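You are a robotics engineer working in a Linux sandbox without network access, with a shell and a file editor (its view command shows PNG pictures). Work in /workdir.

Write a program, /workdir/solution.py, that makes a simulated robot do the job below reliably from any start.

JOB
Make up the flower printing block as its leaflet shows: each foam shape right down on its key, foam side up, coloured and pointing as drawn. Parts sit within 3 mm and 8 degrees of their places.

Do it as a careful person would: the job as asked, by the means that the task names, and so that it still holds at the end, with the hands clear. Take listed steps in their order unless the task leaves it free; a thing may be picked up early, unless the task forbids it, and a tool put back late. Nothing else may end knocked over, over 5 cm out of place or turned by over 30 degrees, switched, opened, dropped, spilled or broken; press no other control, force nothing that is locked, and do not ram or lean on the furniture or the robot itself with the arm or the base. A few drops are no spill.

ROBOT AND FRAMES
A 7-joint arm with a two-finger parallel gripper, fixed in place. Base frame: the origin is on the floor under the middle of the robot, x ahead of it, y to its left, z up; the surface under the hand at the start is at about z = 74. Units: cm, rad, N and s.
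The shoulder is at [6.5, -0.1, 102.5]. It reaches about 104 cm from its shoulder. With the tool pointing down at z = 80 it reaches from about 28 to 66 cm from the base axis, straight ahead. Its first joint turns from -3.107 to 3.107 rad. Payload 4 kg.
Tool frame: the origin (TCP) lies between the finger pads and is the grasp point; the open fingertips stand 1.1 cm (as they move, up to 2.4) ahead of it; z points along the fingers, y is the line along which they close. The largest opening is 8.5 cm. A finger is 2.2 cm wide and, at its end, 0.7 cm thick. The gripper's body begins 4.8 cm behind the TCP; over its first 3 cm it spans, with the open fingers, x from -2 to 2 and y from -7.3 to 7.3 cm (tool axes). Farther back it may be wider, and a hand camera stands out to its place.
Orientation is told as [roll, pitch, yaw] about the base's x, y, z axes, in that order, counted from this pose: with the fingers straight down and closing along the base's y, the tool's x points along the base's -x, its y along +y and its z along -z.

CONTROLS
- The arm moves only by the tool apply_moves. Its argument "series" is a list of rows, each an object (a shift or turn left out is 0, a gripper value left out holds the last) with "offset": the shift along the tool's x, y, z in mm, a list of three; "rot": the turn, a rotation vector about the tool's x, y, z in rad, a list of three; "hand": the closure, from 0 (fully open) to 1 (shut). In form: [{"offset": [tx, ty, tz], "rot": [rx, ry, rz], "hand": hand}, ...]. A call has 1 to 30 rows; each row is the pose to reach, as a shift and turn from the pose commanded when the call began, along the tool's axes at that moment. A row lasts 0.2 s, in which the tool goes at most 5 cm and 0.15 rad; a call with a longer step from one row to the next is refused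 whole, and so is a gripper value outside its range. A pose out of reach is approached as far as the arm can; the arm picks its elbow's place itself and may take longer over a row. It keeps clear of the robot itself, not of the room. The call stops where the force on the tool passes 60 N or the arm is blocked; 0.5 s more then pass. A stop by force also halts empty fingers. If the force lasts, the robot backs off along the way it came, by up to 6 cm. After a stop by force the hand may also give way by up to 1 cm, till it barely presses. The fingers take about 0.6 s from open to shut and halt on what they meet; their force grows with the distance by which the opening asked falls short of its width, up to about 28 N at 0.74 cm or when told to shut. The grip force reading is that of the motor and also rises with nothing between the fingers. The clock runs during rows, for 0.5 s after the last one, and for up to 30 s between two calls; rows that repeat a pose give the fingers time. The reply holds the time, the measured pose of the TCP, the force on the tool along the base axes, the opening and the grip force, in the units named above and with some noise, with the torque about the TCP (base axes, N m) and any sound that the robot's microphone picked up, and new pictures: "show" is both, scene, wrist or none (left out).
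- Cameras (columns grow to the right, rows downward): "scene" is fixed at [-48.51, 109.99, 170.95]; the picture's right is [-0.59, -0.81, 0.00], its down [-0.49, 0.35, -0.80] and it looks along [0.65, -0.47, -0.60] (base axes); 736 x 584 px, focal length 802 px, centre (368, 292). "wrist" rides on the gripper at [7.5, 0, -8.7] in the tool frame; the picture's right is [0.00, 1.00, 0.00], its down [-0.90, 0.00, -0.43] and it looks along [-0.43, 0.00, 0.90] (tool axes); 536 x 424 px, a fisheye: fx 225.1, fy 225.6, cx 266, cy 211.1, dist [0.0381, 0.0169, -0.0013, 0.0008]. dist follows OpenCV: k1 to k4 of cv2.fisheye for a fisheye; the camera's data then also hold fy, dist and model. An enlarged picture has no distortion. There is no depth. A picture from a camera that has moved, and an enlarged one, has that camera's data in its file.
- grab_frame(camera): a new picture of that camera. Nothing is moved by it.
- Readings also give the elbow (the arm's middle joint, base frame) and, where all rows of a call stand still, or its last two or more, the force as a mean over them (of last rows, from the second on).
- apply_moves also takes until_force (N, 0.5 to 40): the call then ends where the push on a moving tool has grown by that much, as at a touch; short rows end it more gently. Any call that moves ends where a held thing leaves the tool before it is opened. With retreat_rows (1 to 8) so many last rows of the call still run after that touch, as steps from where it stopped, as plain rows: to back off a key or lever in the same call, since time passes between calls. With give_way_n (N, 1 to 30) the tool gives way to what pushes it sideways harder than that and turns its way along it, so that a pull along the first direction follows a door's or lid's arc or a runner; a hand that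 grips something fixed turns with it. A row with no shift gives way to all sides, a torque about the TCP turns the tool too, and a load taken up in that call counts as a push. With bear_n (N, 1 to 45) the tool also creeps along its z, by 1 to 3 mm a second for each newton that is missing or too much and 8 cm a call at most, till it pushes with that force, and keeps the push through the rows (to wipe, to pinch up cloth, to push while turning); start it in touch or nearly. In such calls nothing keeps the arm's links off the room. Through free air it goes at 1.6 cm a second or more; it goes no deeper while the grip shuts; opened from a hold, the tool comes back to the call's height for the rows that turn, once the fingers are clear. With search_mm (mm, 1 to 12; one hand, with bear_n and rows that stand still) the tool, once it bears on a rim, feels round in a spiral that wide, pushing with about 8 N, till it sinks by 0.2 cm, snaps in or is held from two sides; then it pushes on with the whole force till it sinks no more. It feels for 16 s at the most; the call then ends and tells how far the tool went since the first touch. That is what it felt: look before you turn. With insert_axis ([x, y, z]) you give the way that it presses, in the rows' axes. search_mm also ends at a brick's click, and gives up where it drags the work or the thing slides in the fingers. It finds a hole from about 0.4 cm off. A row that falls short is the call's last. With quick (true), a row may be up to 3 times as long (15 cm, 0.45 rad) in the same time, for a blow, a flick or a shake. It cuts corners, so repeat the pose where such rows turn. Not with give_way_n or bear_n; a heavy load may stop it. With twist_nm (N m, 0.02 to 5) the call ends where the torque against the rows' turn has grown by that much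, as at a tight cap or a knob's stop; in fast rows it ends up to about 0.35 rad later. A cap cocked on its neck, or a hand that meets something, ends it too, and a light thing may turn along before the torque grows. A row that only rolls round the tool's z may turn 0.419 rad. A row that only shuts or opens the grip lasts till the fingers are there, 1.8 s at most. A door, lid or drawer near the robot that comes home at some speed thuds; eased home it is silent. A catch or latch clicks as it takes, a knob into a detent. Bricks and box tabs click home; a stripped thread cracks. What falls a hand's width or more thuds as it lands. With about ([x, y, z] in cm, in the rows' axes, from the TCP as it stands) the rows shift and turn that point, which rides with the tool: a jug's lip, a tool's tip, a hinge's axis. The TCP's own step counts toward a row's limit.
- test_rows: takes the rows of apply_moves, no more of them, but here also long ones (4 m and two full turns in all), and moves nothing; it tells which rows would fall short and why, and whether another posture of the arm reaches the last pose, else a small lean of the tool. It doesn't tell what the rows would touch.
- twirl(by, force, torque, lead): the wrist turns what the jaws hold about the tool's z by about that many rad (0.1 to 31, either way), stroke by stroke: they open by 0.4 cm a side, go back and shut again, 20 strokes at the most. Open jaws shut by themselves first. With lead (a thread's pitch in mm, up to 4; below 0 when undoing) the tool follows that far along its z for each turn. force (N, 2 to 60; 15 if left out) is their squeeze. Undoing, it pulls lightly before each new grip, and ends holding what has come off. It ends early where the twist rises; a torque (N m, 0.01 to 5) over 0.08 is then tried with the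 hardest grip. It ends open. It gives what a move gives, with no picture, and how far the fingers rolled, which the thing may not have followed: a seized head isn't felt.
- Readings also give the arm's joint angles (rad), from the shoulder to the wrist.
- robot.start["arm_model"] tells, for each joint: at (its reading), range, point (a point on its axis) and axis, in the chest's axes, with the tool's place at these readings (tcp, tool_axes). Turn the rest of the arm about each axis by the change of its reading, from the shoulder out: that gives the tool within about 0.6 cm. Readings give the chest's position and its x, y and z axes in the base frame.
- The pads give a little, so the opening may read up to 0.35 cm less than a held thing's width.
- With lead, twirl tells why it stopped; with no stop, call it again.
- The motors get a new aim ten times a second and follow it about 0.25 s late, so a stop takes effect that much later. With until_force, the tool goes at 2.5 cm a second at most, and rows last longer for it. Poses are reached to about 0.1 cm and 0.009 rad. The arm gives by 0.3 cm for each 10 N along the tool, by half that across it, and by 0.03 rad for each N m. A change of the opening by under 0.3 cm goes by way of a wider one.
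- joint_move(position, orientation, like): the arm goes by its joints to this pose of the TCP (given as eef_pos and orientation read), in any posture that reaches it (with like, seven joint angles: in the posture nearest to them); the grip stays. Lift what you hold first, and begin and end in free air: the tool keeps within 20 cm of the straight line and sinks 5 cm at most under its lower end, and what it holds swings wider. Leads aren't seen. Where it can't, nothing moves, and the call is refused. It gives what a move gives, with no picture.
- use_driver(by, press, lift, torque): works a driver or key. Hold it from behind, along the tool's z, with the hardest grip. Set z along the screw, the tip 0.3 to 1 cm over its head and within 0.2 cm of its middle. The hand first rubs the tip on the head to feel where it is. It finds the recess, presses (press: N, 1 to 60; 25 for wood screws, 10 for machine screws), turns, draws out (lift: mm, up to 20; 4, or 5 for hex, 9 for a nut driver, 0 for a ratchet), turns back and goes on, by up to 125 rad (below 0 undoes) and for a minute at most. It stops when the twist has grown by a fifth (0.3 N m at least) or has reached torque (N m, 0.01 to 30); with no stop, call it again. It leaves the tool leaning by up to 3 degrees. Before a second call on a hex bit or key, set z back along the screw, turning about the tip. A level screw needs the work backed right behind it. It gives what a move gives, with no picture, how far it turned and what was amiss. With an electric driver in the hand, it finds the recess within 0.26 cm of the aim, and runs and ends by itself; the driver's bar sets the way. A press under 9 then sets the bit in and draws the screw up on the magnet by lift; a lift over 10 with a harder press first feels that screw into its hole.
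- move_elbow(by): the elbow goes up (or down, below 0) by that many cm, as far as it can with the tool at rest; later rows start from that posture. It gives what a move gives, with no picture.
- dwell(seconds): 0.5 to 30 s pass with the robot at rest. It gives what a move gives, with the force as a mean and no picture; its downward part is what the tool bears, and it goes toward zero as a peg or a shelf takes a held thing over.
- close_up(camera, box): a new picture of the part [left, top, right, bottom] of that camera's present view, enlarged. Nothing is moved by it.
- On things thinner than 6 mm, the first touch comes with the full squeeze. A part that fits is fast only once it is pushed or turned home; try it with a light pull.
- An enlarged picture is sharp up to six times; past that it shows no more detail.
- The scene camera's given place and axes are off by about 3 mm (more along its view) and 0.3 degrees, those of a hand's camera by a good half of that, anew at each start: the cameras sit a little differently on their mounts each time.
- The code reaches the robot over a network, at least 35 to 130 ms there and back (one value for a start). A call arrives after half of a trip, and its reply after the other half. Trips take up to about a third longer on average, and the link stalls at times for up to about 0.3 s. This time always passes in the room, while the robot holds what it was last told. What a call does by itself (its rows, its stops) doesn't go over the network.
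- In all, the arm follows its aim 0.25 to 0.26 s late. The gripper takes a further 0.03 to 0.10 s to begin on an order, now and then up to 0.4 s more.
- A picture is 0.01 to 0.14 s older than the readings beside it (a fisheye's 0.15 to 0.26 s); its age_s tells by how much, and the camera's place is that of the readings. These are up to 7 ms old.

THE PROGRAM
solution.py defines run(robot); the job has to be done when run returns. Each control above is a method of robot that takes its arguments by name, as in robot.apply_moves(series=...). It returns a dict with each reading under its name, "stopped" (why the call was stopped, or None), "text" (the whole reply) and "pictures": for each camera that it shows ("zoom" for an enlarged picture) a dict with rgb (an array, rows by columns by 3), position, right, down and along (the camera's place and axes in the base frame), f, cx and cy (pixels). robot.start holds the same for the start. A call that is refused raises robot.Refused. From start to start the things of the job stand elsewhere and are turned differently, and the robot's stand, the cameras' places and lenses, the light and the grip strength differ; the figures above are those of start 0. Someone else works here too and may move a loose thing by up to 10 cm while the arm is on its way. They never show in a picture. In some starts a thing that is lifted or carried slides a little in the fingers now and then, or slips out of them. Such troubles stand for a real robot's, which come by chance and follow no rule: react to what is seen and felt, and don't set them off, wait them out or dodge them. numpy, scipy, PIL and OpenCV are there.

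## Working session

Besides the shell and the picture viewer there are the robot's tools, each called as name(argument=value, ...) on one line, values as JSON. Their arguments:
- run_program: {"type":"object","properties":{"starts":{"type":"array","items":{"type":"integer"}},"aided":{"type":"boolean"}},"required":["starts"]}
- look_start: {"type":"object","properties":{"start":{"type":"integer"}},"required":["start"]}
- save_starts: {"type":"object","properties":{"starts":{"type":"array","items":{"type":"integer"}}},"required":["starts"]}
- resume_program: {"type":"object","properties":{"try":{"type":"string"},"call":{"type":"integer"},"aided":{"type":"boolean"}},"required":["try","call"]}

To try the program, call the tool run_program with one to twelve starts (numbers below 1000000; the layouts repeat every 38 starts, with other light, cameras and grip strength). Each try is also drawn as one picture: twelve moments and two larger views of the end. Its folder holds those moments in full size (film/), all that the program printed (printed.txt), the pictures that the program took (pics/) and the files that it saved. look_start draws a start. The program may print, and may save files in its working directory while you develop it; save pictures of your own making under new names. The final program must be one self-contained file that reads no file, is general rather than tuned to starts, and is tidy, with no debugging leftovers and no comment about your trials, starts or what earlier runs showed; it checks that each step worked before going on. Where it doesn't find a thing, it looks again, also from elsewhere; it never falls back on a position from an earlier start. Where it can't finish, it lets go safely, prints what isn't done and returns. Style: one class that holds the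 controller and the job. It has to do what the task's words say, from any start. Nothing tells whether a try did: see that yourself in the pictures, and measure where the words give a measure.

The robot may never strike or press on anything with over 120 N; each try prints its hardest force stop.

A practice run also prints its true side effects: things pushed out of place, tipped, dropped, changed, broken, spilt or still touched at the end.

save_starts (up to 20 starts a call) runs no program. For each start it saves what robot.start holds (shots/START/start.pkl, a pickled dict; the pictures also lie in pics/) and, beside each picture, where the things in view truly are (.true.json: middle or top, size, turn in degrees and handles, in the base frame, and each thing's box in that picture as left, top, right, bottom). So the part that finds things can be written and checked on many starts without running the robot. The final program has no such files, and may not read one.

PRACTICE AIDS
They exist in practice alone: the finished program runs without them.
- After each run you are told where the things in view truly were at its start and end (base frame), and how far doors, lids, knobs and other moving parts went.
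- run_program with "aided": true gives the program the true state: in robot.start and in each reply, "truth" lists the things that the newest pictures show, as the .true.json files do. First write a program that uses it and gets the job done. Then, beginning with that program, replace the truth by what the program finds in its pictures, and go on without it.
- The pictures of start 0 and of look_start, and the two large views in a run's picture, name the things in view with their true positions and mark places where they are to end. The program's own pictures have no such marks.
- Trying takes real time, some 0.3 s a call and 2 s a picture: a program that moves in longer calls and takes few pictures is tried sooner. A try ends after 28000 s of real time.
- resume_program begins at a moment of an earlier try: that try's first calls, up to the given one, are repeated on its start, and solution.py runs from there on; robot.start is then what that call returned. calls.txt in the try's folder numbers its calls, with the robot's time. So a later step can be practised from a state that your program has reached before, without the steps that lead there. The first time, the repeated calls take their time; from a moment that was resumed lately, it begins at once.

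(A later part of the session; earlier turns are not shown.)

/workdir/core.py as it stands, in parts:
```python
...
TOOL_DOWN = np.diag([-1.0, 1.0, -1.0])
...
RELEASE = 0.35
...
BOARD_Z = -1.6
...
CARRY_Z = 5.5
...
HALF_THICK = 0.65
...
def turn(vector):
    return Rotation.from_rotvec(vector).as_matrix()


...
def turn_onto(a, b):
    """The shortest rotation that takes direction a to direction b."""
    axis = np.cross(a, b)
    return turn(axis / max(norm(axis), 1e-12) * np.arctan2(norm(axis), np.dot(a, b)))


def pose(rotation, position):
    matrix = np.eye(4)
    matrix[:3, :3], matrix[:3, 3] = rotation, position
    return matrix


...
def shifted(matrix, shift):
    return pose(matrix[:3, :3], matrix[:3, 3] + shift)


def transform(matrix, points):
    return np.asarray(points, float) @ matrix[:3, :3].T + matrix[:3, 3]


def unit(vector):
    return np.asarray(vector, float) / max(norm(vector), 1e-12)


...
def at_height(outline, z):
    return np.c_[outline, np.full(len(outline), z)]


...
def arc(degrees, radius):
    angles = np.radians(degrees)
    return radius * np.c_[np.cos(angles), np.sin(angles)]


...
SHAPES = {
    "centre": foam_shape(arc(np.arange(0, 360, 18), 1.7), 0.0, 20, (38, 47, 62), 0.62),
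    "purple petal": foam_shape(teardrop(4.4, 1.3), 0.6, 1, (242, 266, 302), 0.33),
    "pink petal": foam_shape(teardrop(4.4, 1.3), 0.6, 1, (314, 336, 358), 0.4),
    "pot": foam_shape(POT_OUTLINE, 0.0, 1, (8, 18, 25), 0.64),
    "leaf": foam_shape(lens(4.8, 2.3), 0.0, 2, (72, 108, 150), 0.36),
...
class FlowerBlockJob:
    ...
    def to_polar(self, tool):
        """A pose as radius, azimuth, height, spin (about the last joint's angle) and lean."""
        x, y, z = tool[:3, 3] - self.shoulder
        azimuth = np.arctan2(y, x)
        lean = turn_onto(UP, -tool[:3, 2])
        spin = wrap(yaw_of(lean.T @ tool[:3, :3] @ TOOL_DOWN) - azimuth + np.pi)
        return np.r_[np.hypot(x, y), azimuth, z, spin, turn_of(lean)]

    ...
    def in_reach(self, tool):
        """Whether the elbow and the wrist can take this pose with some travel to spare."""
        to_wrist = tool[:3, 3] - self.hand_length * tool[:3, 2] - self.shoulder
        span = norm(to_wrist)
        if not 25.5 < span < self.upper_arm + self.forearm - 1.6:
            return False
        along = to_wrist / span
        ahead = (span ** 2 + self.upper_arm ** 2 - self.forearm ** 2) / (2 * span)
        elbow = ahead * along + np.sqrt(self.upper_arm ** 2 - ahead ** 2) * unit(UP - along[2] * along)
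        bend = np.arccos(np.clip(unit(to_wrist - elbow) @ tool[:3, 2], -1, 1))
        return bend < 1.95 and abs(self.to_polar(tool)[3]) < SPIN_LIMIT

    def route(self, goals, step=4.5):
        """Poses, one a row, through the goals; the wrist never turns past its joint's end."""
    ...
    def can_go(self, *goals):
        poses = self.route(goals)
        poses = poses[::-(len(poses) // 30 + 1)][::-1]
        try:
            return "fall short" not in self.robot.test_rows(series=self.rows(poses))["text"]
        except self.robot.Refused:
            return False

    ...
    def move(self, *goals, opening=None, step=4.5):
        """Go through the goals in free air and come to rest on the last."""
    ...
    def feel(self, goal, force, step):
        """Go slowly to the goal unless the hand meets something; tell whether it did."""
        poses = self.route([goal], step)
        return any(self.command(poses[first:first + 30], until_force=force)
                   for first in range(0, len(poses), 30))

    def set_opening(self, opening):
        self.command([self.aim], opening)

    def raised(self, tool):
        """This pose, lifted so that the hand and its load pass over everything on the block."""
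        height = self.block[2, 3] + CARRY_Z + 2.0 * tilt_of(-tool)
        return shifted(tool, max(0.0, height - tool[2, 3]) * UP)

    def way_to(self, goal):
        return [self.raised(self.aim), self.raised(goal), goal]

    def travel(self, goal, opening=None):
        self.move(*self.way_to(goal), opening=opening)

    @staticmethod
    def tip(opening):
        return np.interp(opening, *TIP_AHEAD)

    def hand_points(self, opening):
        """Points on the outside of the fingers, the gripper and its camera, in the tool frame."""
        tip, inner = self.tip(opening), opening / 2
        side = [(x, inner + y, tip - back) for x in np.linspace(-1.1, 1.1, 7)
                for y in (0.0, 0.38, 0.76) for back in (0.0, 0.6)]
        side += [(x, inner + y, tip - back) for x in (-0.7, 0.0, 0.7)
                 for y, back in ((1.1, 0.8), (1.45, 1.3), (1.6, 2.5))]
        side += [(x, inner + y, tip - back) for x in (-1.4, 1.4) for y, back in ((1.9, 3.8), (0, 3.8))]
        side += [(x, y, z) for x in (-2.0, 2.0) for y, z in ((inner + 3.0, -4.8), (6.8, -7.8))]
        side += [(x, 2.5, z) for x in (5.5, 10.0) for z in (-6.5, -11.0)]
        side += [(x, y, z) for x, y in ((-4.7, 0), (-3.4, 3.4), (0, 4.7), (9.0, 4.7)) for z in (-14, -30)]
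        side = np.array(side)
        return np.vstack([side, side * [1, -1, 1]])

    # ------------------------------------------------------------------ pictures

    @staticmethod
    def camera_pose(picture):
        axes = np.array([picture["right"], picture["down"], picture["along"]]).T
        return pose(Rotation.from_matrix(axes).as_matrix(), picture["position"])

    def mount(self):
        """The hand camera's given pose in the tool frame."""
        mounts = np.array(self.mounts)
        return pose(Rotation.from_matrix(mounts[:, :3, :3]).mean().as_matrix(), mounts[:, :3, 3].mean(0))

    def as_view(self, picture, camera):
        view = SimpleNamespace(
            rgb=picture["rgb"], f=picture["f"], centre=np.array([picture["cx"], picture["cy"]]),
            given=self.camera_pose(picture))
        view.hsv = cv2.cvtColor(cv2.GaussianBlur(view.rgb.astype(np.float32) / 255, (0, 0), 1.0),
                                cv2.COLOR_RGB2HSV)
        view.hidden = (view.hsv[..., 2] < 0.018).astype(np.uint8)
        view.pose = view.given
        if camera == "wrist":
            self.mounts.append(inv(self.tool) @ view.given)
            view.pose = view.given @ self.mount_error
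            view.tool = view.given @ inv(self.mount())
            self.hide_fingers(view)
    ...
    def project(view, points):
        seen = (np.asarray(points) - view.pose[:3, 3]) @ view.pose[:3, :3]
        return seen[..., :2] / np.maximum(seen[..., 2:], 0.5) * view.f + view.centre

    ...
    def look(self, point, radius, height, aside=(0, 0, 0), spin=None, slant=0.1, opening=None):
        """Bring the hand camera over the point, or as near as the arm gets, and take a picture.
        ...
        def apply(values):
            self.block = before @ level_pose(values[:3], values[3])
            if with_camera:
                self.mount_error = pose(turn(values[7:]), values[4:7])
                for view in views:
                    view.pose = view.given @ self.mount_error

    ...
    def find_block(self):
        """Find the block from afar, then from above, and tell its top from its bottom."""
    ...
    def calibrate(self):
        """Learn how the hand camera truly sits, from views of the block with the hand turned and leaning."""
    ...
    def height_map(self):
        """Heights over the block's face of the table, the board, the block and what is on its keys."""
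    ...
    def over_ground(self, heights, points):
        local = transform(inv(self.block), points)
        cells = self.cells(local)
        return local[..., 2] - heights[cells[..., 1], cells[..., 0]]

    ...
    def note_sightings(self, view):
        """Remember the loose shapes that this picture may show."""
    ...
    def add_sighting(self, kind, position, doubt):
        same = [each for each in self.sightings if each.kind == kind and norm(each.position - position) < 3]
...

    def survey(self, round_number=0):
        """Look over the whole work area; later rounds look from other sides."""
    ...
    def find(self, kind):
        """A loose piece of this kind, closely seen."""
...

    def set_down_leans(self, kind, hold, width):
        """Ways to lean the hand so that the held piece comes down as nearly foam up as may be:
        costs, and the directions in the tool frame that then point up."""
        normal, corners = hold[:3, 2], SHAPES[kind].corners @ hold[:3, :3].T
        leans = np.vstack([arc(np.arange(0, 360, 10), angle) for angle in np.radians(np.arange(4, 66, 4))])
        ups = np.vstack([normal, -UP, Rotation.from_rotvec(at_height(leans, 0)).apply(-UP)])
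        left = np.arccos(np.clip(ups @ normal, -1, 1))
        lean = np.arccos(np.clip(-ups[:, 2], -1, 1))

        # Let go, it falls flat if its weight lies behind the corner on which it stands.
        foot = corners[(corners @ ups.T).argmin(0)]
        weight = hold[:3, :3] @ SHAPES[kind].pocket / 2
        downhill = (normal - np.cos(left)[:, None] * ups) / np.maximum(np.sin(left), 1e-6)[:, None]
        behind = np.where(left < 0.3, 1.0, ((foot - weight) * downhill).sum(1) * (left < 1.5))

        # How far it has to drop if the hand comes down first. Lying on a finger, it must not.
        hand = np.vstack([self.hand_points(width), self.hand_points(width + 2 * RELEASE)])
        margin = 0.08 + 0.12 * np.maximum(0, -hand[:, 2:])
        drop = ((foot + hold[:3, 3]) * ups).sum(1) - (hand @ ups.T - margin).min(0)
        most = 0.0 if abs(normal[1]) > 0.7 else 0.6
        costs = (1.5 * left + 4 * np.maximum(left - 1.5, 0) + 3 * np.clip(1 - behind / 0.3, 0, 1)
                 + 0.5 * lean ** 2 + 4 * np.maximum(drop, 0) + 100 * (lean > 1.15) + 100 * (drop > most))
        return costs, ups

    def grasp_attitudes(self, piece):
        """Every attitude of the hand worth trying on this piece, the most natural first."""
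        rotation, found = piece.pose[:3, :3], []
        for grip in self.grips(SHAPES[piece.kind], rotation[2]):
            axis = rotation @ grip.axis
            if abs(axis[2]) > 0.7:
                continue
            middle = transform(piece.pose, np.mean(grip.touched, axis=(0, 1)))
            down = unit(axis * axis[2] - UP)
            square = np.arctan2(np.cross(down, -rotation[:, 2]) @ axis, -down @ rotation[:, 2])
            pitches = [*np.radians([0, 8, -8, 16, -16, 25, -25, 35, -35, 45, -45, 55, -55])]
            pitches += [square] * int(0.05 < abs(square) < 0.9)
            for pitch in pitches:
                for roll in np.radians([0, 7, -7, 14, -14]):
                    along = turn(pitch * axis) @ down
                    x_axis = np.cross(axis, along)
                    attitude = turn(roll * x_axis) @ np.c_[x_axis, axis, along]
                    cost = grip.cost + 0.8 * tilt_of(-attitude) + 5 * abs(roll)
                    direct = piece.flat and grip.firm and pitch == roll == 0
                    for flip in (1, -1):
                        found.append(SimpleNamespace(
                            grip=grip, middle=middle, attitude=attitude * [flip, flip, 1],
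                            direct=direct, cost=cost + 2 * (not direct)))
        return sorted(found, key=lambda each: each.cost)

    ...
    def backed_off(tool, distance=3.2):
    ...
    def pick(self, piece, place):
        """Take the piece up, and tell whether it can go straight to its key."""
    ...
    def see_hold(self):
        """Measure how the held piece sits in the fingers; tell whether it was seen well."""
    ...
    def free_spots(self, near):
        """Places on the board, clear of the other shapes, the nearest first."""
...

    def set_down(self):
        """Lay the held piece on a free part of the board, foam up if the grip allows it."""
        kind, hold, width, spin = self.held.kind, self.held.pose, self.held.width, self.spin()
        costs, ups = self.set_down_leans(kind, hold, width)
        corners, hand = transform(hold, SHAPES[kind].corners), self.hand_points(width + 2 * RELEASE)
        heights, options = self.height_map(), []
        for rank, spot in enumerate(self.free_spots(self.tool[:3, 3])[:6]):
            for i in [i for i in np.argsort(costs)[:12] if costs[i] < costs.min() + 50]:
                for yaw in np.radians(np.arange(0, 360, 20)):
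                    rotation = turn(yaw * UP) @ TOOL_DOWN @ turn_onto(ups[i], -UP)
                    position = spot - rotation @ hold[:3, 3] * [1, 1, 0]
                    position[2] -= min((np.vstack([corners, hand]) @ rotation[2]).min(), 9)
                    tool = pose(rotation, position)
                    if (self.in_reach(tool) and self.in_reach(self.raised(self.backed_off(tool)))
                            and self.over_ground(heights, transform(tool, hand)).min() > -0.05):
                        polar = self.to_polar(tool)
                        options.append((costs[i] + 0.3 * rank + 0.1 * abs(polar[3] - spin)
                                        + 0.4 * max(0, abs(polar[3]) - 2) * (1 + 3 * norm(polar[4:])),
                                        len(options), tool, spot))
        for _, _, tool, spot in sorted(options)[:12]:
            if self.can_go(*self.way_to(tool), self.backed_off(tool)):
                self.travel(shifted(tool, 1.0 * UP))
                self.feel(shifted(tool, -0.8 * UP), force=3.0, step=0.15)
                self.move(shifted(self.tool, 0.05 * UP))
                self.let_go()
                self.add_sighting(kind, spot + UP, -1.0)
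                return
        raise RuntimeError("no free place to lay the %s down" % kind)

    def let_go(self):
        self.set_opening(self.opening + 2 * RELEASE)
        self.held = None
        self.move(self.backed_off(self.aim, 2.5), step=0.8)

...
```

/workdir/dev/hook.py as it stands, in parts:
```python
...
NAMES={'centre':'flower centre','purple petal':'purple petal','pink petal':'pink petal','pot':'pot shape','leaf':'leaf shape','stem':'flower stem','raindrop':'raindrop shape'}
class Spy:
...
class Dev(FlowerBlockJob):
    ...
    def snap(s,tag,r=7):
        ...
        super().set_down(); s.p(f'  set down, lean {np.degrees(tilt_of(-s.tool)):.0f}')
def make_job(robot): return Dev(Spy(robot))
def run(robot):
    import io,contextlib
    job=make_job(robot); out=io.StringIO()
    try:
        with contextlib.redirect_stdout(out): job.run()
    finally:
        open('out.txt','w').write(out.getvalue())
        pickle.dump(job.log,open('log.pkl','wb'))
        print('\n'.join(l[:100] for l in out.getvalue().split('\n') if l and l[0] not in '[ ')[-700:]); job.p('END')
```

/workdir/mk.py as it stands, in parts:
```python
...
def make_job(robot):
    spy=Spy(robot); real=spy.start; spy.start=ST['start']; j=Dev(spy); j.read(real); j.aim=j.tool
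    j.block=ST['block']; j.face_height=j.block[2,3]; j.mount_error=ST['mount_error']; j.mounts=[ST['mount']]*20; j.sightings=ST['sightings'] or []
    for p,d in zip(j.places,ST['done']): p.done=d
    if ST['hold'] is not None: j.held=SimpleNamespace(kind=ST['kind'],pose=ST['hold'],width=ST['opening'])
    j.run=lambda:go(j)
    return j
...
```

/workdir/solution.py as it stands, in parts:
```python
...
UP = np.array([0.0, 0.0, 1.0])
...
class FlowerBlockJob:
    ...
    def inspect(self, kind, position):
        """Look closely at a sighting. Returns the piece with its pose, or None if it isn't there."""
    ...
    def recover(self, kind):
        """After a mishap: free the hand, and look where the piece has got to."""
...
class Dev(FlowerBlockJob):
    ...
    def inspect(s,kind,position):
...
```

```bash
cd /workdir && cut -c1-220 runs/013_start17/out.txt | head -120; echo; sed -n 145,175p runs/013_start17/calls.txt | cut -c1-260
```

```text
[7s c5] coarse [47.45 -3.16 76.5 ] -89.99
[36s c27] block [47.521 -3.009 76.471] -89.95 mount [ 0.002  0.131 -0.109] [-0.0022  0.0004 -0.0007]
[52s c39] survey () cent [-6, 20] 0.1; cent [37, 7] 2.2; leaf [29, 7] 0.1; leaf [-18, -12] 0.1; pink [18, 22] 0.1; pink [-7, -17] 0.1; pink [-28, 3] 0.2; pot [18, -5] 0.1; purp [16, 4] 0.1; purp [-14, 6] 0.1; purp [27, -
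[52s c39] ### hard stem 90 sighting doubt [np.float64(2.4)]
[60s c45] inspect stem [ 17.3 -18.4  -1.8] tilt 85 flat False match 0.93 pic 20 | err [ 0.09  0.01 -0.05] dyaw 0.3 true tilt 90
[60s c45]   plan n84 cost 4.66 w 1.30 open 2.7 direct False lean 5 cpu 1.1
[64s c48]   confirm tilt 85 flat False match 0.92 | err [ 0.08  0.01 -0.05] dyaw 0.2 true tilt 90
[70s c53]   hold kept [0.1, 0.07, -0.0, 0.0, 0.0, -0.3] free [0.25, 0.08, -0.1, -0.2, 8.8, -0.3] [0.025 0.021] mid 0.07 pic 24 | err [ 0.06 -0.02 -0.07] dyaw -0.6 true tilt 89
[80s c59]   set down, lean 56
[89s c65] inspect stem [-15.9  -3.6  -0.9] tilt 87 flat False match 0.92 pic 25 | err [ 0.08 -0.08 -0.  ] dyaw -0.2 true tilt 90
[89s c65]   plan n114 cost 4.51 w 1.30 open 2.7 direct False lean 3 cpu 1.3
[94s c68]   confirm tilt 87 flat False match 0.90 | err [ 0.08 -0.08 -0.01] dyaw -0.1 true tilt 90
[99s c73]   hold kept [0.03, 0.07, 0.0, -0.0, 0.1, -0.0] free [0.08, 0.07, -0.09, -0.2, 3.2, 0.0] [0.023 0.019] mid 0.07 pic 29 | err [ 0.02 -0.01 -0.05] dyaw -0.1 true tilt 91
[109s c79]   set down, lean 48
[117s c85] inspect stem [-16.2  -3.1  -0.9] tilt 87 flat False match 0.93 pic 30 | err [ 0.02 -0.13  0.02] dyaw -0.1 true tilt 90
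[117s c85]   plan n103 cost 4.49 w 1.30 open 2.7 direct False lean 3 cpu 1.6
[121s c88]   confirm tilt 88 flat False match 0.90 | err [ 0.01 -0.12  0.04] dyaw 0.0 true tilt 90
[127s c93]   hold kept [0.05, 0.07, 0.0, -0.0, 0.0, -0.1] free [0.1, 0.08, -0.08, -0.2, 3.2, -0.1] [0.023 0.018] mid 0.07 pic 34 | err [ 0.08 -0.03  0.02] dyaw 0.0 true tilt 91
[137s c99]   set down, lean 52
[144s c105] inspect stem [-16.3  -2.9  -0.9] tilt 85 flat False match 0.94 pic 35 | err [ 0.03 -0.05 -0.01] dyaw 0.4 true tilt 90
[144s c105]   plan n98 cost 4.55 w 1.30 open 2.7 direct False lean 5 cpu 1.5
[150s c108]   confirm tilt 85 flat False match 0.92 | err [ 0.04 -0.05 -0.02] dyaw 0.3 true tilt 90
[156s c113]   hold kept [-0.09, 0.09, 0.0, 0.1, 0.0, -0.2] free [-0.06, 0.09, -0.07, 0.5, 1.2, -0.2] [0.023 0.021] mid 0.09 pic 39 | err [ 0.05 -0.15 -0.11] dyaw 0.5 true tilt 83
[165s c119]   set down, lean 56
[173s c125] inspect stem [-16.1  -2.7  -0.9] tilt 84 flat False match 0.92 pic 40 | err [-0.04 -0.04 -0.02] dyaw 0.5 true tilt 90
[173s c125]   plan n53 cost 4.54 w 1.30 open 2.7 direct False lean 6 cpu 1.1
[178s c128]   confirm tilt 84 flat False match 0.91 | err [-0.04 -0.03 -0.03] dyaw 0.5 true tilt 90
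[184s c133]   hold kept [-0.0, 0.09, 0.0, 0.1, 0.1, 0.2] free [0.05, 0.09, -0.09, 0.3, 2.7, 0.3] [0.022 0.019] mid 0.09 pic 44 | err [ 0.05 -0.14  0.01] dyaw 0.4 true tilt 83
[193s c139]   set down, lean 48
RESULT stem 90 steps 4
[193s c139] ### hard raindrop 28 sighting doubt [np.float64(0.3)]
[200s c145] inspect raindrop [-26.5 -16.4  -1.2] tilt 28 flat False match 0.97 pic 45 | err [-0.01 -0.06 -0.09] dyaw 0.3 true tilt 28
[200s c145]   plan n47 cost 2.67 w 2.17 open 3.6 direct False lean 25 cpu 0.4
[206s c148]   confirm tilt 28 flat False match 0.96 | err [-0.02 -0.07 -0.11] dyaw 0.4 true tilt 28
[214s c153]   hold kept [-0.03, 0.02, 0.0, -0.0, 0.1, -0.5] free [-0.07, 0.02, 0.07, -0.1, -0.7, -0.4] [0.005 0.005] mid 0.02 pic 49 | err [-0.02  0.   -0.18] dyaw 0.6 true tilt 28
[222s c159]   set down, lean 3
Trying again: the arm fell short of its goal

145 200.4 s close_up
146 201.5 s test_rows
147 206.2 s apply_moves
148 206.3 s close_up
149 207.7 s apply_moves
150 209.7 s apply_moves
151 211.3 s apply_moves
152 213.5 s apply_moves
153 213.5 s close_up
154 214.1 s test_rows
155 216.5 s apply_moves
156 218.9 s apply_moves
157 219.8 s apply_moves
158 220.8 s apply_moves
159 222.4 s apply_moves
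160 223.9 s apply_moves
161 224.0 s close_up
162 226.3 s apply_moves
163 226.4 s close_up
164 228.7 s apply_moves
165 229.6 s apply_moves
166 231.3 s apply_moves
167 233.3 s apply_moves
168 233.3 s close_up
169 234.4 s apply_moves
```

```bash
cd /workdir && sed -n 37,80p runs/013_start17/out.txt | cut -c1-220; wc -l runs/013_start17/out.txt runs/013_start17/calls.txt; cat runs/013_start17/printed.txt | head -30; python - <<'E'
import pickle,numpy as np
L=pickle.load(open('/workdir/runs/013_start17/log.pkl','rb'))
for i,z in enumerate(L[44:],44): print(i,z['n'],z['tag'],z['tool'][:3,3].round(1),z['tool'][:3,2].round(2),z['tool'][:3,0].round(2))
E
```

```text
Trying again: the arm fell short of its goal
  37 runs/013_start17/out.txt
 169 runs/013_start17/calls.txt
 206 total
RESULT stem 90 steps 4
Trying again: the arm fell short of its goal
[234s c169] END
Traceback (most recent call last):
  File "solution.py", line 1352, in go
    pc=j.find(kind)
  File "solution.py", line 833, in find
    piece = self.inspect(kind, sighting.position)
  File "solution.py", line 1307, in inspect
    s.tag=kind; i=len(s.log); pc=super().inspect(kind,position)
                                 ~~~~~~~~~~~~~~~^^^^^^^^^^^^^^^
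  File "solution.py", line 784, in inspect
    view = self.look(position, 5.5, 19.0, aside=side * across)
  File "solution.py", line 403, in look
    self.travel(min(options)[2], opening)
    ~~~~~~~~~~~^^^^^^^^^^^^^^^^^^^^^^^^^^
  File "solution.py", line 295, in travel
    self.move(*self.way_to(goal), opening=opening)
    ~~~~~~~~~^^^^^^^^^^^^^^^^^^^^^^^^^^^^^^^^^^^^^
  File "solution.py", line 275, in move
    raise RuntimeError("the arm fell short of its goal")
RuntimeError: the arm fell short of its goal

During handling of the above exception, another exception occurred:

Traceback (most recent call last):
44 133 see_hold stem [45.2 11.4 82.3] [-0.05  0.09 -0.99] [0.89 0.46 0.  ]
45 141 inspect raindrop [27.7 19.3 87.3] [ 0.    0.01 -1.  ] [0.64 0.77 0.  ]
46 143 inspect raindrop [27.2 16.8 85.1] [ 0.02  0.23 -0.97] [0.63 0.75 0.19]
47 145 inspect raindrop [29.8 23.7 89.5] [-0.14 -0.34 -0.93] [ 0.53  0.77 -0.37]
48 148 confirm raindrop [28.2 23.6 79.8] [ 0.43  0.01 -0.9 ] [ 0.9  -0.13  0.42]
49 153 see_hold raindrop [30.5 22.4 82.9] [ 0.42  0.   -0.91] [ 0.9  -0.13  0.42]
50 161 inspect raindrop [37.3 21.9 87.2] [ 0.  0. -1.] [ 0.94 -0.35  0.  ]
51 163 inspect raindrop [35.3 18.7 86.8] [ 0.21  0.32 -0.92] [ 0.87 -0.49  0.02]
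52 168 recover raindrop [34.2 25.7 93.3] [ 0.    0.01 -1.  ] [ 0.87 -0.49 -0.  ]
```

```bash
cd /workdir && cat > dev/s2.py <<'E'
def go(j):
    cmd=j.command
    def command(poses,*a,**k):
        r=cmd(poses,*a,**k); L=j.robot.last
        print('goal',poses[-1][:3,3].round(1),'got',j.tool[:3,3].round(1),'q',j.joints.round(2),'elbow',L['elbow'],r, '|', L['text'][-200:] if norm(poses[-1][:3,3]-j.tool[:3,3])>.5 else '')
        return r
    j.command=command
    print(j.joints)
    print(j.robot.start['arm_model']['range'])
    try:
        pos=[e for e in j.sightings if e.kind=='raindrop']
        t=[t for t in j.robot._r.start['truth'] if t['name']=='raindrop shape']
        print(t)
        p=min(t,key=lambda t:norm(np.array(t['centre'])[:2]-[44,17]))['centre']
        j.inspect('raindrop',np.array(p)+.5*UP)
    except j.troubles as e: print('trouble',e)
    try: j.recover('raindrop')
    except j.troubles as e: print('trouble',e)
E
python mk.py runs/013_start17 50 dev/s2.py; sed -i "s/    j.run=lambda:go(j)/    j.run=lambda:go(j)/" solution.py
```

```text
log entry is call 161
```

resume_program(try="013_start17", call=161, aided=true)

```text
start 17: the program ran to its end; ended at 235 s after 10 calls; force stops 0; side effects: none; picture: runs/014_start17/film.png
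truly, at the start (base frame, cm): flower centre middle [67.8, 2.5, 74.6], turned 3.0 degrees; pink petal middle [69.4, -21.0, 74.6], turned 9.0 degrees; purple petal middle [53.0, 10.9, 75.5], turned -40.0 degrees; pink petal middle [30.2, 3.1, 74.6], turned 103.0 degrees; purple petal middle [29.4, -30.0, 74.6], turned 41.0 degrees; pink petal middle [50.4, 25.5, 75.5], turned -22.0 degrees; purple petal middle [51.5, -19.0, 75.5], turned -45.0 degrees; flower stem middle [29.0, -20.3, 74.7], turned -74.0 degrees; leaf shape middle [35.4, 14.8, 75.5], turned -9.0 degrees; leaf shape middle [54.9, -32.3, 75.5], turned -155.0 degrees; pot shape middle [42.7, -20.9, 75.5], turned -40.0 degrees; raindrop shape middle [31.1, 23.5, 75.4], turned 160.0 degrees; raindrop shape middle [64.4, -9.5, 75.2], turned 50.0 degrees; yellow t-shirt middle [45.0, -43.4, 77.2], its own corners (two of the hem, then the upper outer ends) [[41.8, -41.2, 74.1], [41.8, -43.1, 74.3], [46.6, -52.4, 74.1], [38.6, -37.2, 74.6]], the middle of its top edge [56.2, -40.0, 74.4], 21% lying open
truly, at the end (base frame, cm): flower centre middle [67.8, 2.5, 74.6], turned 3.0 degrees; pink petal middle [69.4, -21.0, 74.6], turned 9.0 degrees; purple petal middle [53.2, 10.9, 75.5], turned -40.0 degrees; pink petal middle [30.2, 3.1, 74.6], turned 103.0 degrees; pink petal middle [50.4, 25.5, 75.5], turned -22.0 degrees; flower stem middle [44.9, 13.7, 75.6], turned -166.0 degrees; leaf shape middle [35.4, 14.8, 75.5], turned -9.0 degrees; pot shape middle [42.7, -20.9, 75.5], turned -40.0 degrees; raindrop shape middle [42.6, 19.9, 75.5], turned 150.0 degrees; raindrop shape middle [64.4, -9.5, 75.2], turned 50.0 degrees; orange t-shirt middle [42.5, 39.4, 77.2], its own corners (two of the hem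, then the upper outer ends) [[45.7, 37.3, 74.1], [45.7, 39.2, 74.3], [40.9, 48.5, 74.1], [48.9, 33.3, 74.6]], the middle of its top edge [31.3, 36.0, 74.4], 21% lying open; printing block middle [47.5, -3.0, 76.0], turned -90.0 degrees; work board middle [47.5, -3.0, 74.8], turned -90.0 degrees; folded teal t-shirt middle [67.5, 42.6, 77.1], turned -89.0 degrees; folded teal t-shirt middle [68.5, 43.0, 75.0], turned -91.0 degrees; baren knob middle [54.5, 58.0, 75.6], turned 90.0 degrees
9
joints allow a turn about the tool's z of: [0.0, -6.283]
chest position: [-0.02, -0.0, 102.48]
chest axes: [[1.0, 0.0, 0.0], [0.0, 1.0, 0.0], [0.0, 0.0, 1.0]]
trouble the arm fell short of its goal
goal [37.6 21.9 87.1] got [37.6 21.9 87.1] q [ 1.34  1.5   2.14  2.12  1.82 -2.05 -3.06] elbow [17.1
goal [37.4 21.6 89.6] got [37.5 21.6 89.6] q [ 1.35  1.42  2.16  2.09  1.88 -2.03 -3.06] elbow [16.7
goal [34.  25.2 93.3] got [37.1 21.8 89.9] q [ 1.35  1.43  2.18  2.1   1.88 -2.05 -3.06] elbow [16.3
joints allow a turn about the tool's z of: [0.0, -6.283]
chest position: [-0.02, -0.0, 102.48]
chest axes: [[1.0, 0.0, 0.0], [0.0, 1.0, 0.0], [0.0, 0.0, 1.0]]
trouble the arm fell short of its goal
[235s c10] END
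```

```bash
cd /workdir && cut -c1-250 runs/014_start17/out.txt; python - <<'E'
import pickle,numpy as np
d=pickle.load(open('/workdir/shots/17/start.pkl','rb'))
m=d['arm_model']
for k,v in m.items(): print(k, np.round(v,3).tolist() if not isinstance(v,str) else v)
print(d['text'][:1500])
E
```

```text
[ 1.503  0.948  1.573  2.016  2.14  -1.316 -3.061]
[[-3.05433, 3.05433], [-2.19911, 2.19911], [-3.05433, 3.05433], [0.03491, 2.53073], [-3.05433, 3.05433], [-2.04204, 2.04204], [-3.05433, 3.05433]]
[{'name': 'raindrop shape', 'centre': [42.6, 19.9, 75.5], 'size': [3.6, 2.2, 1.3], 'yaw': 150.0, 'tilt': 0, 'foot_top_z': [74.9, 76.2]}, {'name': 'raindrop shape', 'centre': [64.4, -9.5, 75.2], 'size': [3.6, 2.2, 1.3], 'yaw': 50.0, 'tilt': 23, 'foot_
goal [37.7 22.4 87.3] got [37.8 22.4 87.4] q [ 1.48  1.18  1.78  1.98  2.02 -1.59 -3.06] elbow [10.91, 38.47, 118.04] None | 
goal [37.8 23.  87.3] got [37.9 22.9 87.3] q [ 1.4   1.45  2.05  1.97  1.89 -1.96 -3.06] elbow [14.67, 41.0, 107.19] None | 
goal [36.  19.6 87.6] got [36.1 19.6 87.6] q [ 1.35  1.14  1.94  2.4   1.8  -1.7  -2.78] elbow [15.67, 37.12, 119.12] None | 
goal [40.6 27.7 86.2] got [37.6 21.9 87.1] q [ 1.34  1.5   2.14  2.12  1.82 -2.05 -3.06] elbow [16.91, 40.37, 105.13] None | shoulder); short by 1.2 cm and 0.087 rad)
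joints allow a turn about the tool's z of: [0.0, -6.283]
chest position: [-0.02, -0.0, 102.48]
chest axes: [[1.0, 0.0, 0.0], [0.0, 1.0, 0.0], [0.0, 0.0, 1.0]]
trouble the arm fell short of its goal
goal [37.6 21.9 87.1] got [37.6 21.9 87.1] q [ 1.34  1.5   2.14  2.12  1.82 -2.05 -3.06] elbow [17.14, 40.54, 105.1] None | 
goal [37.4 21.6 89.6] got [37.5 21.6 89.6] q [ 1.35  1.42  2.16  2.09  1.88 -2.03 -3.06] elbow [16.72, 40.04, 107.89] None | 
goal [34.  25.2 93.3] got [37.1 21.8 89.9] q [ 1.35  1.43  2.18  2.1   1.88 -2.05 -3.06] elbow [16.35, 40.4, 107.91] None | shoulder); short by 2.7 cm and 0.052 rad)
joints allow a turn about the tool's z of: [0.0, -6.283]
chest position: [-0.02, -0.0, 102.48]
chest axes: [[1.0, 0.0, 0.0], [0.0, 1.0, 0.0], [0.0, 0.0, 1.0]]
trouble the arm fell short of its goal
at [-0.934, 0.272, 0.012, 1.487, -0.003, 1.383, -2.194]
range [[-3.054, 3.054], [-2.199, 2.199], [-3.054, 3.054], [0.035, 2.531], [-3.054, 3.054], [-2.042, 2.042], [-3.054, 3.054]]
point [[6.0, 0.0, -12.84], [5.57, -0.32, 0.0], [8.41, -5.24, 20.27], [12.28, -9.4, 40.53], [24.76, -25.65, 36.64], [30.86, -34.08, 34.66], [30.88, -34.07, 17.91]]
axis [[0.0, 0.0, 1.0], [0.804, 0.594, 0.0], [-0.159, 0.216, -0.963], [0.811, 0.585, -0.003], [-0.574, 0.797, 0.187], [0.812, 0.584, 0.0], [-0.0, 0.0, 1.0]]Traceback (most recent call last):
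  File "<stdin>", line 4, in <module>
    return _wrapfunc(a, 'round', decimals=decimals, out=out)
    return _wrapit(obj, method, *args, **kwds)
    result = getattr(arr, method)(*args, **kwds)
numpy._core._exceptions._UFuncOutputCastingError: Cannot cast ufunc 'multiply' output from dtype('float64') to dtype('bool') with casting rule 'same_kind'
```

```bash
cd /workdir && cp core.py dev/core_v2.py
python - <<'E'
import pickle,numpy as np,sys
sys.path.insert(0,'/workdir')
from core import *
d=pickle.load(open('/workdir/shots/17/start.pkl','rb'))
m=d['arm_model']; print(m.keys(), m['tcp'], m['tool_axes'], d['eef_pos'], d['orientation'])
print((Rotation.from_euler('xyz',d['orientation']).as_matrix()@TOOL_DOWN).round(3))
def fk(q):
    tool=pose(np.transpose(m['tool_axes']),m['tcp'])
    for axis,point,a in reversed(list(zip(m['axis'],m['point'],np.array(q)-m['at']))):
        R=turn(a*unit(axis)); tool=pose(R,point-R@point)@tool
    return shifted(tool,d['chest position'])
for q0 in ([1.34,1.5,2.14,2.12,1.82,-2.05,-3.06],[1.503,0.948,1.573,2.016,2.14,-1.316,-3.061]):
    q0=np.array(q0); T=fk(q0); az=np.arctan2(T[1,3],T[0,3]-6)
    g=np.array([az,.3,0,1.45,0,1.38,0])
    for s in np.linspace(0,1,9):
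        T=fk(q0+s*(g-q0)); print(round(s,2),T[:3,3].round(1),T[:3,2].round(2))
E
```

```text
dict_keys(['at', 'range', 'point', 'axis', 'slides', 'tcp', 'tool_axes']) [30.88, -34.07, 3.71] [[-1.0, -0.0005, -0.0001], [-0.0005, 1.0, -0.0001], [0.0001, -0.0001, -1.0]] [30.88, -34.05, 106.19] [0.0, 0.0, 0.002]
[[-1.    -0.002  0.   ]
 [-0.002  1.     0.   ]
 [ 0.     0.    -1.   ]]
0.0 [37.4 21.9 87. ] [ 0.06  0.11 -0.99]
0.12 [50.3 19.3 86.3] [ 0.3   0.13 -0.95]
0.25 [62.3 18.5 87.8] [ 0.55  0.15 -0.82]
0.38 [71.3 17.  91.5] [ 0.75  0.1  -0.65]
0.5 [75.8 14.  95.2] [ 0.84 -0.05 -0.54]
0.62 [74.7 11.6 96.9] [ 0.78 -0.22 -0.58]
0.75 [68.2 12.9 97.1] [ 0.6  -0.27 -0.75]
0.88 [57.1 18.6 99.3] [ 0.33 -0.16 -0.93]
1.0 [ 41.8  25.1 106.1] [ 0.01  0.01 -1.  ]
0.0 [37.2 21.9 87.2] [ 0.01  0.   -1.  ]
0.12 [49.5 27.4 88. ] [ 0.3   0.17 -0.94]
0.25 [60.  30.5 92.5] [ 0.57  0.26 -0.78]
0.38 [67.7 29.5 98.3] [ 0.76  0.2  -0.61]
0.5 [ 71.1  25.1 102.5] [ 0.84  0.04 -0.54]
0.62 [ 69.8  20.5 103.6] [ 0.79 -0.14 -0.6 ]
0.75 [ 63.8  18.6 102.7] [ 0.61 -0.21 -0.77]
0.88 [ 54.1  20.8 102.6] [ 0.33 -0.15 -0.93]
1.0 [ 41.7  25.2 106.1] [ 0.01  0.01 -1.  ]
```

```bash
cd /workdir && python - <<'E'
s=open('core.py').read()
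def rep(a,b,n=1):
    global s
    assert s.count(a)==n,(s.count(a),a)
    s=s.replace(a,b)

rep('''        return bend < 1.95 and abs''','''        return 0.45 < bend < 1.95 and abs''')

rep('''    def travel(self, goal, opening=None):
        self.move(*self.way_to(goal), opening=opening)
''','''    def travel(self, goal, opening=None):
        if self.joints[5] < 0 or abs(self.joints[2]) > 1.5:
            self.unwind()
        self.move(*self.way_to(goal), opening=opening)

    def tool_at(self, joints):
        model = self.robot.start["arm_model"]
        tool = pose(np.transpose(model["tool_axes"]), model["tcp"])
        for axis, point, angle in list(zip(model["axis"], model["point"], joints - model["at"]))[::-1]:
            rotation = turn(angle * unit(axis))
            tool = pose(rotation, point - rotation @ point) @ tool
        return shifted(tool, self.robot.start["chest position"])

    def unwind(self):
        """Bring the arm back to its usual posture, in short joint moves that keep the hand high."""
        with suppress(*self.troubles):
            self.move(shifted(self.aim, max(0, self.face_height + 16 - self.aim[2, 3]) * UP))
        usual = np.array([self.to_polar(self.tool)[1], 0.3, 0, 1.45, 0, 1.38, 0])
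        shares = np.linspace(0, 1, 9)[1:, None]
        for lift in (0.0, 0.3, 0.6):
            path = self.joints + shares * (usual - self.joints) - lift * np.sin(np.pi * shares) * np.eye(7)[1]
            tools = [self.tool_at(joints) for joints in path]
            hand = self.hand_points(self.opening)
            if min(transform(tool, hand)[:, 2].min() for tool in tools) > self.face_height + CARRY_Z:
                break
        else:
            raise RuntimeError("the arm has no free way back to its usual posture")
        for joints, tool in zip(path, tools):
            angles = Rotation.from_matrix(tool[:3, :3] @ TOOL_DOWN).as_euler("xyz")
            self.read(self.robot.joint_move(position=tool[:3, 3].tolist(), orientation=angles.tolist(),
                                            like=joints.tolist()))
            self.aim = self.tool
''')

a=s.index('    def set_down_leans'); b=s.index('    def grasp_attitudes')
s=s[:a]+'''    @staticmethod
    def by_thickness(hold):
        return abs(hold[1, 2]) > 0.7

    def set_down_leans(self, kind, hold, width):
        """Ways to lean the hand so that the held piece comes down as nearly foam up as may be:
        costs, and the directions in the tool frame that then point up."""
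        shape = SHAPES[kind]
        if self.by_thickness(hold):
            # It is stood on one of its long sides, and then pushed over.
            sides = at_height(shape.normals[shape.lengths > shape.lengths.max() / 2], 0)
            ups = np.array([unit(up * [1, 0, 1]) for up in -sides @ hold[:3, :3].T])
            lean = np.arccos(np.clip(-ups[:, 2], -1, 1))
            return 3 * lean ** 2 + 100 * (lean > 1.15), ups
        normal, corners = hold[:3, 2], shape.corners @ hold[:3, :3].T
        leans = np.vstack([arc(np.arange(0, 360, 10), angle) for angle in np.radians(np.arange(4, 66, 4))])
        ups = np.vstack([normal, -UP, Rotation.from_rotvec(at_height(leans, 0)).apply(-UP)])
        left = np.arccos(np.clip(ups @ normal, -1, 1))
        lean = np.arccos(np.clip(-ups[:, 2], -1, 1))

        # Let go, it falls flat if its weight lies behind the corner on which it stands.
        foot = corners[(corners @ ups.T).argmin(0)]
        weight = hold[:3, :3] @ shape.pocket / 2
        downhill = (normal - np.cos(left)[:, None] * ups) / np.maximum(np.sin(left), 1e-6)[:, None]
        behind = np.where(left < 0.3, 1.0, ((foot - weight) * downhill).sum(1) * (left < 1.5))

        # How far it has to drop if the hand comes down first.
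        hand = np.vstack([self.hand_points(width), self.hand_points(width + 2 * RELEASE)])
        margin = 0.08 + 0.12 * np.maximum(0, -hand[:, 2:])
        drop = ((foot + hold[:3, 3]) * ups).sum(1) - (hand @ ups.T - margin).min(0)
        costs = (1.5 * left + 4 * np.maximum(left - 1.5, 0) + 3 * np.clip(1 - behind / 0.3, 0, 1)
                 + 0.5 * lean ** 2 + 4 * np.maximum(drop, 0) + 100 * (lean > 1.15) + 100 * (drop > 0.6))
        return costs, ups

'''+s[b:]

a=s.index('    def set_down(self)'); b=s.index('    def let_go')
s=s[:a]+'''    def is_bare(self, spot):
        """Look whether the grey board is bare round this spot."""
        view = self.look(spot, 6.0, 22.0, slant=0.0)
        held = self.project(view, transform(view.tool @ self.held.pose, 1.4 * SHAPES[self.held.kind].corners))
        cv2.fillConvexPoly(view.hidden, cv2.convexHull(np.clip(held, -5000, 5000).astype(np.int32)), 1)
        self.note_sightings(view)
        rings = np.vstack([arc(np.arange(0, 360, 10), radius) for radius in np.arange(0.5, 4.6, 0.5)])
        pixels = self.project(view, spot + at_height(rings, 0.5)).T[::-1]
        return np.sum(map_coordinates(view.hsv[..., 1] * (1 - view.hidden), pixels, order=0) > 0.28) < 4

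    def laying_poses(self, spot):
        """Tool poses that set the held piece down at this spot, the best first."""
        kind, hold, width, spin = self.held.kind, self.held.pose, self.held.width, self.spin()
        costs, ups = self.set_down_leans(kind, hold, width)
        corners, hand = transform(hold, SHAPES[kind].corners), self.hand_points(width + 2 * RELEASE)
        heights, options = self.height_map(), []
        for i in [i for i in np.argsort(costs)[:12] if costs[i] < costs.min() + 50]:
            for yaw in np.radians(np.arange(0, 360, 20)):
                rotation = turn(yaw * UP) @ TOOL_DOWN @ turn_onto(ups[i], -UP)
                position = spot - rotation @ hold[:3, 3] * [1, 1, 0]
                position[2] -= (np.vstack([corners, hand]) @ rotation[2]).min()
                tool = pose(rotation, position)
                if (self.in_reach(tool) and self.in_reach(self.raised(self.backed_off(tool)))
                        and self.over_ground(heights, transform(tool, hand)).min() > -0.05):
                    polar = self.to_polar(tool)
                    cost = (costs[i] + 0.1 * abs(polar[3] - spin)
                            + 0.4 * max(0, abs(polar[3]) - 2) * (1 + 3 * norm(polar[4:])))
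                    options.append((cost, len(options), tool))
        return [tool for _, _, tool in sorted(options)]

    def set_down(self):
        """Lay the held piece on a free part of the board, foam up if the grip allows it."""
        kind, taken = self.held.kind, []
        for spot in self.free_spots(self.tool[:3, 3]):
            if any(norm(spot - other) < 4 for other in taken) or not self.laying_poses(spot):
                continue
            taken.append(spot)
            tools = self.laying_poses(spot)[:6] if self.is_bare(spot) else []
            tool = next((each for each in tools if self.can_go(*self.way_to(each), self.backed_off(each))), None)
            if tool is not None:
                break
        else:
            raise RuntimeError("no free place to lay the %s down" % kind)
        self.travel(shifted(tool, 1.0 * UP))
        self.feel(shifted(tool, -0.8 * UP), force=3.0, step=0.15)
        self.move(shifted(self.tool, 0.05 * UP))
        self.add_sighting(kind, spot + UP, -1.0)
        if self.by_thickness(self.held.pose):
            self.push_over()
        else:
            self.let_go()

    def push_over(self):
        """Tip the piece that stands between the fingers onto its back, with one pad against its foam."""
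        shape, piece, opening = SHAPES[self.held.kind], self.tool @ self.held.pose, 5.5
        back = -np.sign(self.held.pose[1, 2]) * unit(self.tool[:3, 1] * [1, 1, 0])
        floor = self.block[2, 3] + BOARD_Z
        height = np.ptp(transform(piece, at_height(shape.outline, 0))[:, 2])
        hinge = transform(piece, shape.pocket) * [1, 1, 0] + floor * UP + HALF_THICK * back
        touch = (height - 0.55) * UP - 2 * HALF_THICK * back
        upright = turn_onto(self.aim[:3, 2], -UP) @ self.aim[:3, :3]
        path = [pose(upright, hinge + turn(angle * np.cross(UP, back)) @ touch
                     + opening / 2 * back + self.tip(opening) * UP)
                for angle in np.radians(np.arange(0, 71, 5))]
        self.set_opening(opening)
        self.held = None
        self.move(shifted(path[0], -0.5 * back), step=0.8)
        self.command(self.route(path, step=0.2), until_force=6.0)
        self.move(shifted(self.aim, 2.0 * UP), step=0.8)

'''+s[b:]
open('core.py','w').write(s)
E
cat > dev/hard.py <<'E'

def make_job(robot):
    j=Dev(Spy(robot))
    def go():
        j.find_block(); j.calibrate(); j.survey()
        inv_names={v:k for k,v in NAMES.items()}
        for t in robot.start['truth']:
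            if t['name'] in inv_names and t['tilt']>60:
                kind=inv_names[t['name']]; place=[p for p in j.places if p.kind==kind][0]
                c=np.array(t['centre']); S=[e for e in j.sightings if e.kind==kind and norm(e.position-c)<4]
                j.p('### hard',kind,t['tilt'],'sighting doubt',[round(e.doubt,1) for e in S])
                j.add_sighting(kind,c+.5*UP,-2); n=0
                for n in range(4):
                    try:
                        pc=j.find(kind)
                        if pc.flat and n: break
                        j.pick(pc,place); j.see_hold(); j.set_down()
                    except j.troubles as e: print('Trying again:',e); j.recover(kind)
                print('RESULT',kind,t['tilt'],'steps',n)
    j.run=go
    return j
E
python - <<'E'
s=open('/workdir/dev/hook.py').read()
s=s.replace('''def make_job(robot): return''','''    def is_bare(s,spot):
        r=super().is_bare(spot); s.p('  bare',r,transform(inv(s.block),spot)[:2].round(1),'pic',len(s.log)-1); return r
    def unwind(s):
        s.p('  UNWIND from',s.joints.round(2)); super().unwind(); s.p('  unwound',s.joints.round(2))
    qx=np.zeros(3)
    def read(s,reply):
        r=super().read(reply); q=s.joints; s.qx=np.maximum(s.qx,[abs(q[2]),abs(q[4]),1.4-q[5]]); return r
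def make_job(robot): return''')
s=s.replace("job.p('END')","job.p('END',job.qx.round(2))")
open('/workdir/dev/hook.py','w').write(s)
E
cat > dev/s2.py <<'E'
def go(j):
    j.robot.start['chest position']=j.robot._r.start['chest position']
    t=[t for t in j.robot._r.start['truth'] if t['name']=='raindrop shape']
    p=min(t,key=lambda t:norm(np.array(t['centre'])[:2]-[44,17]))['centre']
    j.inspect('raindrop',np.array(p)+.5*UP)
    pc=j.inspect('stem',np.array([44.9,13.7,76]))
    cmd=j.command
    def command(poses,*a,**k):
        if k.get('until_force')==6.0:
            n=len(poses)//3+1
            j.snap('before',5)
            for i in range(0,len(poses),n):
                r=cmd(poses[i:i+n],*a,**k); j.snap('push',5); print(r,j.force)
            return r
        return cmd(poses,*a,**k)
    j.command=command
    j.pick(pc,j.places[10]); j.see_hold(); j.set_down()
    j.find('stem')
E
python mk.py runs/013_start17 50 dev/s2.py
```

```text
log entry is call 161
```

resume_program(try="013_start17", call=161, aided=true)

```text
start 17: the program ran to its end; ended at 290 s after 51 calls; force stops 0; side effects: none; picture: runs/015_start17/film.png
truly, at the start (base frame, cm): flower centre middle [67.8, 2.5, 74.6], turned 3.0 degrees; pink petal middle [69.4, -21.0, 74.6], turned 9.0 degrees; purple petal middle [53.0, 10.9, 75.5], turned -40.0 degrees; pink petal middle [30.2, 3.1, 74.6], turned 103.0 degrees; purple petal middle [29.4, -30.0, 74.6], turned 41.0 degrees; pink petal middle [50.4, 25.5, 75.5], turned -22.0 degrees; purple petal middle [51.5, -19.0, 75.5], turned -45.0 degrees; flower stem middle [29.0, -20.3, 74.7], turned -74.0 degrees; leaf shape middle [35.4, 14.8, 75.5], turned -9.0 degrees; leaf shape middle [54.9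, -32.3, 75.5], turned -155.0 degrees; pot shape middle [42.7, -20.9, 75.5], turned -40.0 degrees; raindrop shape middle [31.1, 23.5, 75.4], turned 160.0 degrees; raindrop shape middle [64.4, -9.5, 75.2], turned 50.0 degrees; yellow t-shirt middle [45.0, -43.4, 77.2], its own corners (two of the hem, then the upper outer ends) [[41.8, -41.2, 74.1], [41.8, -43.1, 74.3], [46.6, -52.4, 74.1], [38.6, -37.2, 74.6]], the middle of its top edge [56.2, -40.0, 74.4], 21% lying open
truly, at the end (base frame, cm): flower centre middle [67.8, 2.5, 74.6], turned 3.0 degrees; pink petal middle [69.4, -21.0, 74.6], turned 9.0 degrees; purple petal middle [53.2, 10.9, 75.5], turned -40.0 degrees; pink petal middle [30.2, 3.1, 74.6], turned 103.0 degrees; purple petal middle [29.4, -30.0, 74.6], turned 41.0 degrees; pink petal middle [50.4, 25.5, 75.5], turned -22.0 degrees; purple petal middle [51.5, -19.0, 75.5], turned -45.0 degrees; flower stem middle [57.7, 17.1, 75.6], turned -160.0 degrees; leaf shape middle [35.4, 14.8, 75.5], turned -9.0 degrees; leaf shape middle [54.9, -32.3, 75.5], turned -155.0 degrees; pot shape middle [42.7, -20.9, 75.5], turned -40.0 degrees; raindrop shape middle [42.6, 19.9, 75.5], turned 150.0 degrees; raindrop shape middle [64.4, -9.5, 75.2], turned 50.0 degrees; orange t-shirt middle [42.5, 39.4, 77.2], its own corners (two of the hem, then the upper outer ends) [[45.7, 37.3, 74.1], [45.7, 39.2, 74.3], [40.9, 48.5, 74.1], [48.9, 33.3, 74.6]], the middle of its top edge [31.3, 36.0, 74.4], 21% lying open; printing block middle [47.5, -3.0, 76.0], turned -90.0 degrees; work board middle [47.5, -3.0, 74.8], turned -90.0 degrees
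None [0.  0.3 0.5]
None [0.5 0.3 0. ]
None [-0.4  0.2  0.2]
[290s c51] END [1.76 2.19 2.91]
```

```bash
cd /workdir && cut -c1-200 runs/015_start17/out.txt; python lg.py runs/015_start17/log.pkl 4 300 tag=is_bare tag=command
```

```text
[0s c0]   UNWIND from [ 1.5   0.95  1.57  2.02  2.14 -1.32 -3.06]
[240s c9]   unwound [ 0.63  0.3   0.03  1.45 -0.    1.38  0.  ]
[248s c15] inspect raindrop [-22.9  -4.9  -1. ] tilt 0 flat True match 0.96 pic 0 | err [-0.03 -0.01  0.02] dyaw 0.2 true tilt 0
[256s c21] inspect stem [-16.7  -2.6  -0.9] tilt 87 flat False match 0.92 pic 3 | err [-0.04 -0.02 -0.04] dyaw 0.4 true tilt 90
[256s c21]   plan n33 cost 3.08 w 1.30 open 2.7 direct False lean 3 cpu 0.3
[261s c24]   confirm tilt 87 flat False match 0.91 | err [-0.04 -0.02 -0.04] dyaw 0.4 true tilt 90
[267s c29]   hold kept [-0.0, 0.08, 0.0, 0.0, 0.1, -0.3] free [0.07, 0.08, -0.12, -0.0, 3.7, -0.2] [0.021 0.016] mid 0.08 pic 7 | err [-0.03 -0.11 -0.03] dyaw -0.3 true tilt 89
[268s c31]   bare True [-20.5  10. ] pic 8
None [0.  0.3 0.5]
None [0.5 0.3 0. ]
None [-0.4  0.2  0.2]
[284s c45]   set down, lean 0
[290s c51] inspect stem [-20.1  10.2  -0.9] tilt 86 flat False match 0.95 pic 13 | err [ 0.03 -0.04  0.  ] dyaw -0.5 true tilt 90
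```

View /tmp/a.png

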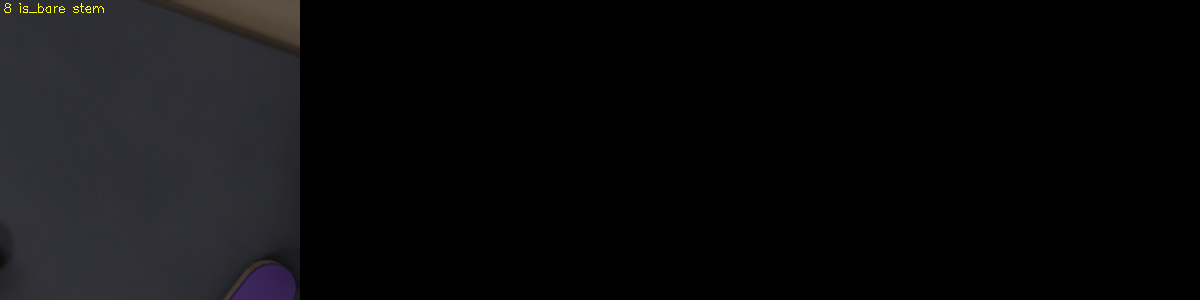

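```bash
cd /workdir && python lg.py runs/015_start17/log.pkl 4 360 9-12; python - <<'E'
import pickle,numpy as np
L=pickle.load(open('/workdir/runs/015_start17/log.pkl','rb'))
for z in L[7:14]:
    print(z['tag'],z['tool'][:3,3].round(2),z['tool'][:3,1].round(2),z['opening'],[(t['centre'],t['tilt']) for t in z['truth'] if t['name']=='flower stem'])
E
```

```text
see_hold stem [45.13 12.13 82.11] [ 0.25 -0.97 -0.05] 1.3 [([45.2, 12.3, 79.8], 89)]
is_bare stem [50.26 15.4  88.2 ] [ 0.27 -0.96 -0.  ] 1.3 [([50.3, 15.4, 85.9], 92)]
snap before [58.06 15.98 77.77] [ 0.34 -0.94  0.01] 5.5 [([57.5, 17.6, 75.6], 90)]
snap push [58.31 15.31 78.03] [ 0.34 -0.94  0.01] 5.5 [([57.6, 17.3, 75.6], 90)]
snap push [58.55 14.6  78.45] [ 0.34 -0.94 -0.  ] 5.5 [([57.7, 17.1, 75.6], 90)]
snap push [58.87 13.98 78.32] [ 0.34 -0.94 -0.  ] 5.5 [([57.7, 17.1, 75.6], 90)]
inspect stem [52.53 15.36 87.21] [ 0.4  -0.92  0.  ] 5.94 [([57.7, 17.1, 75.6], 90)]
```

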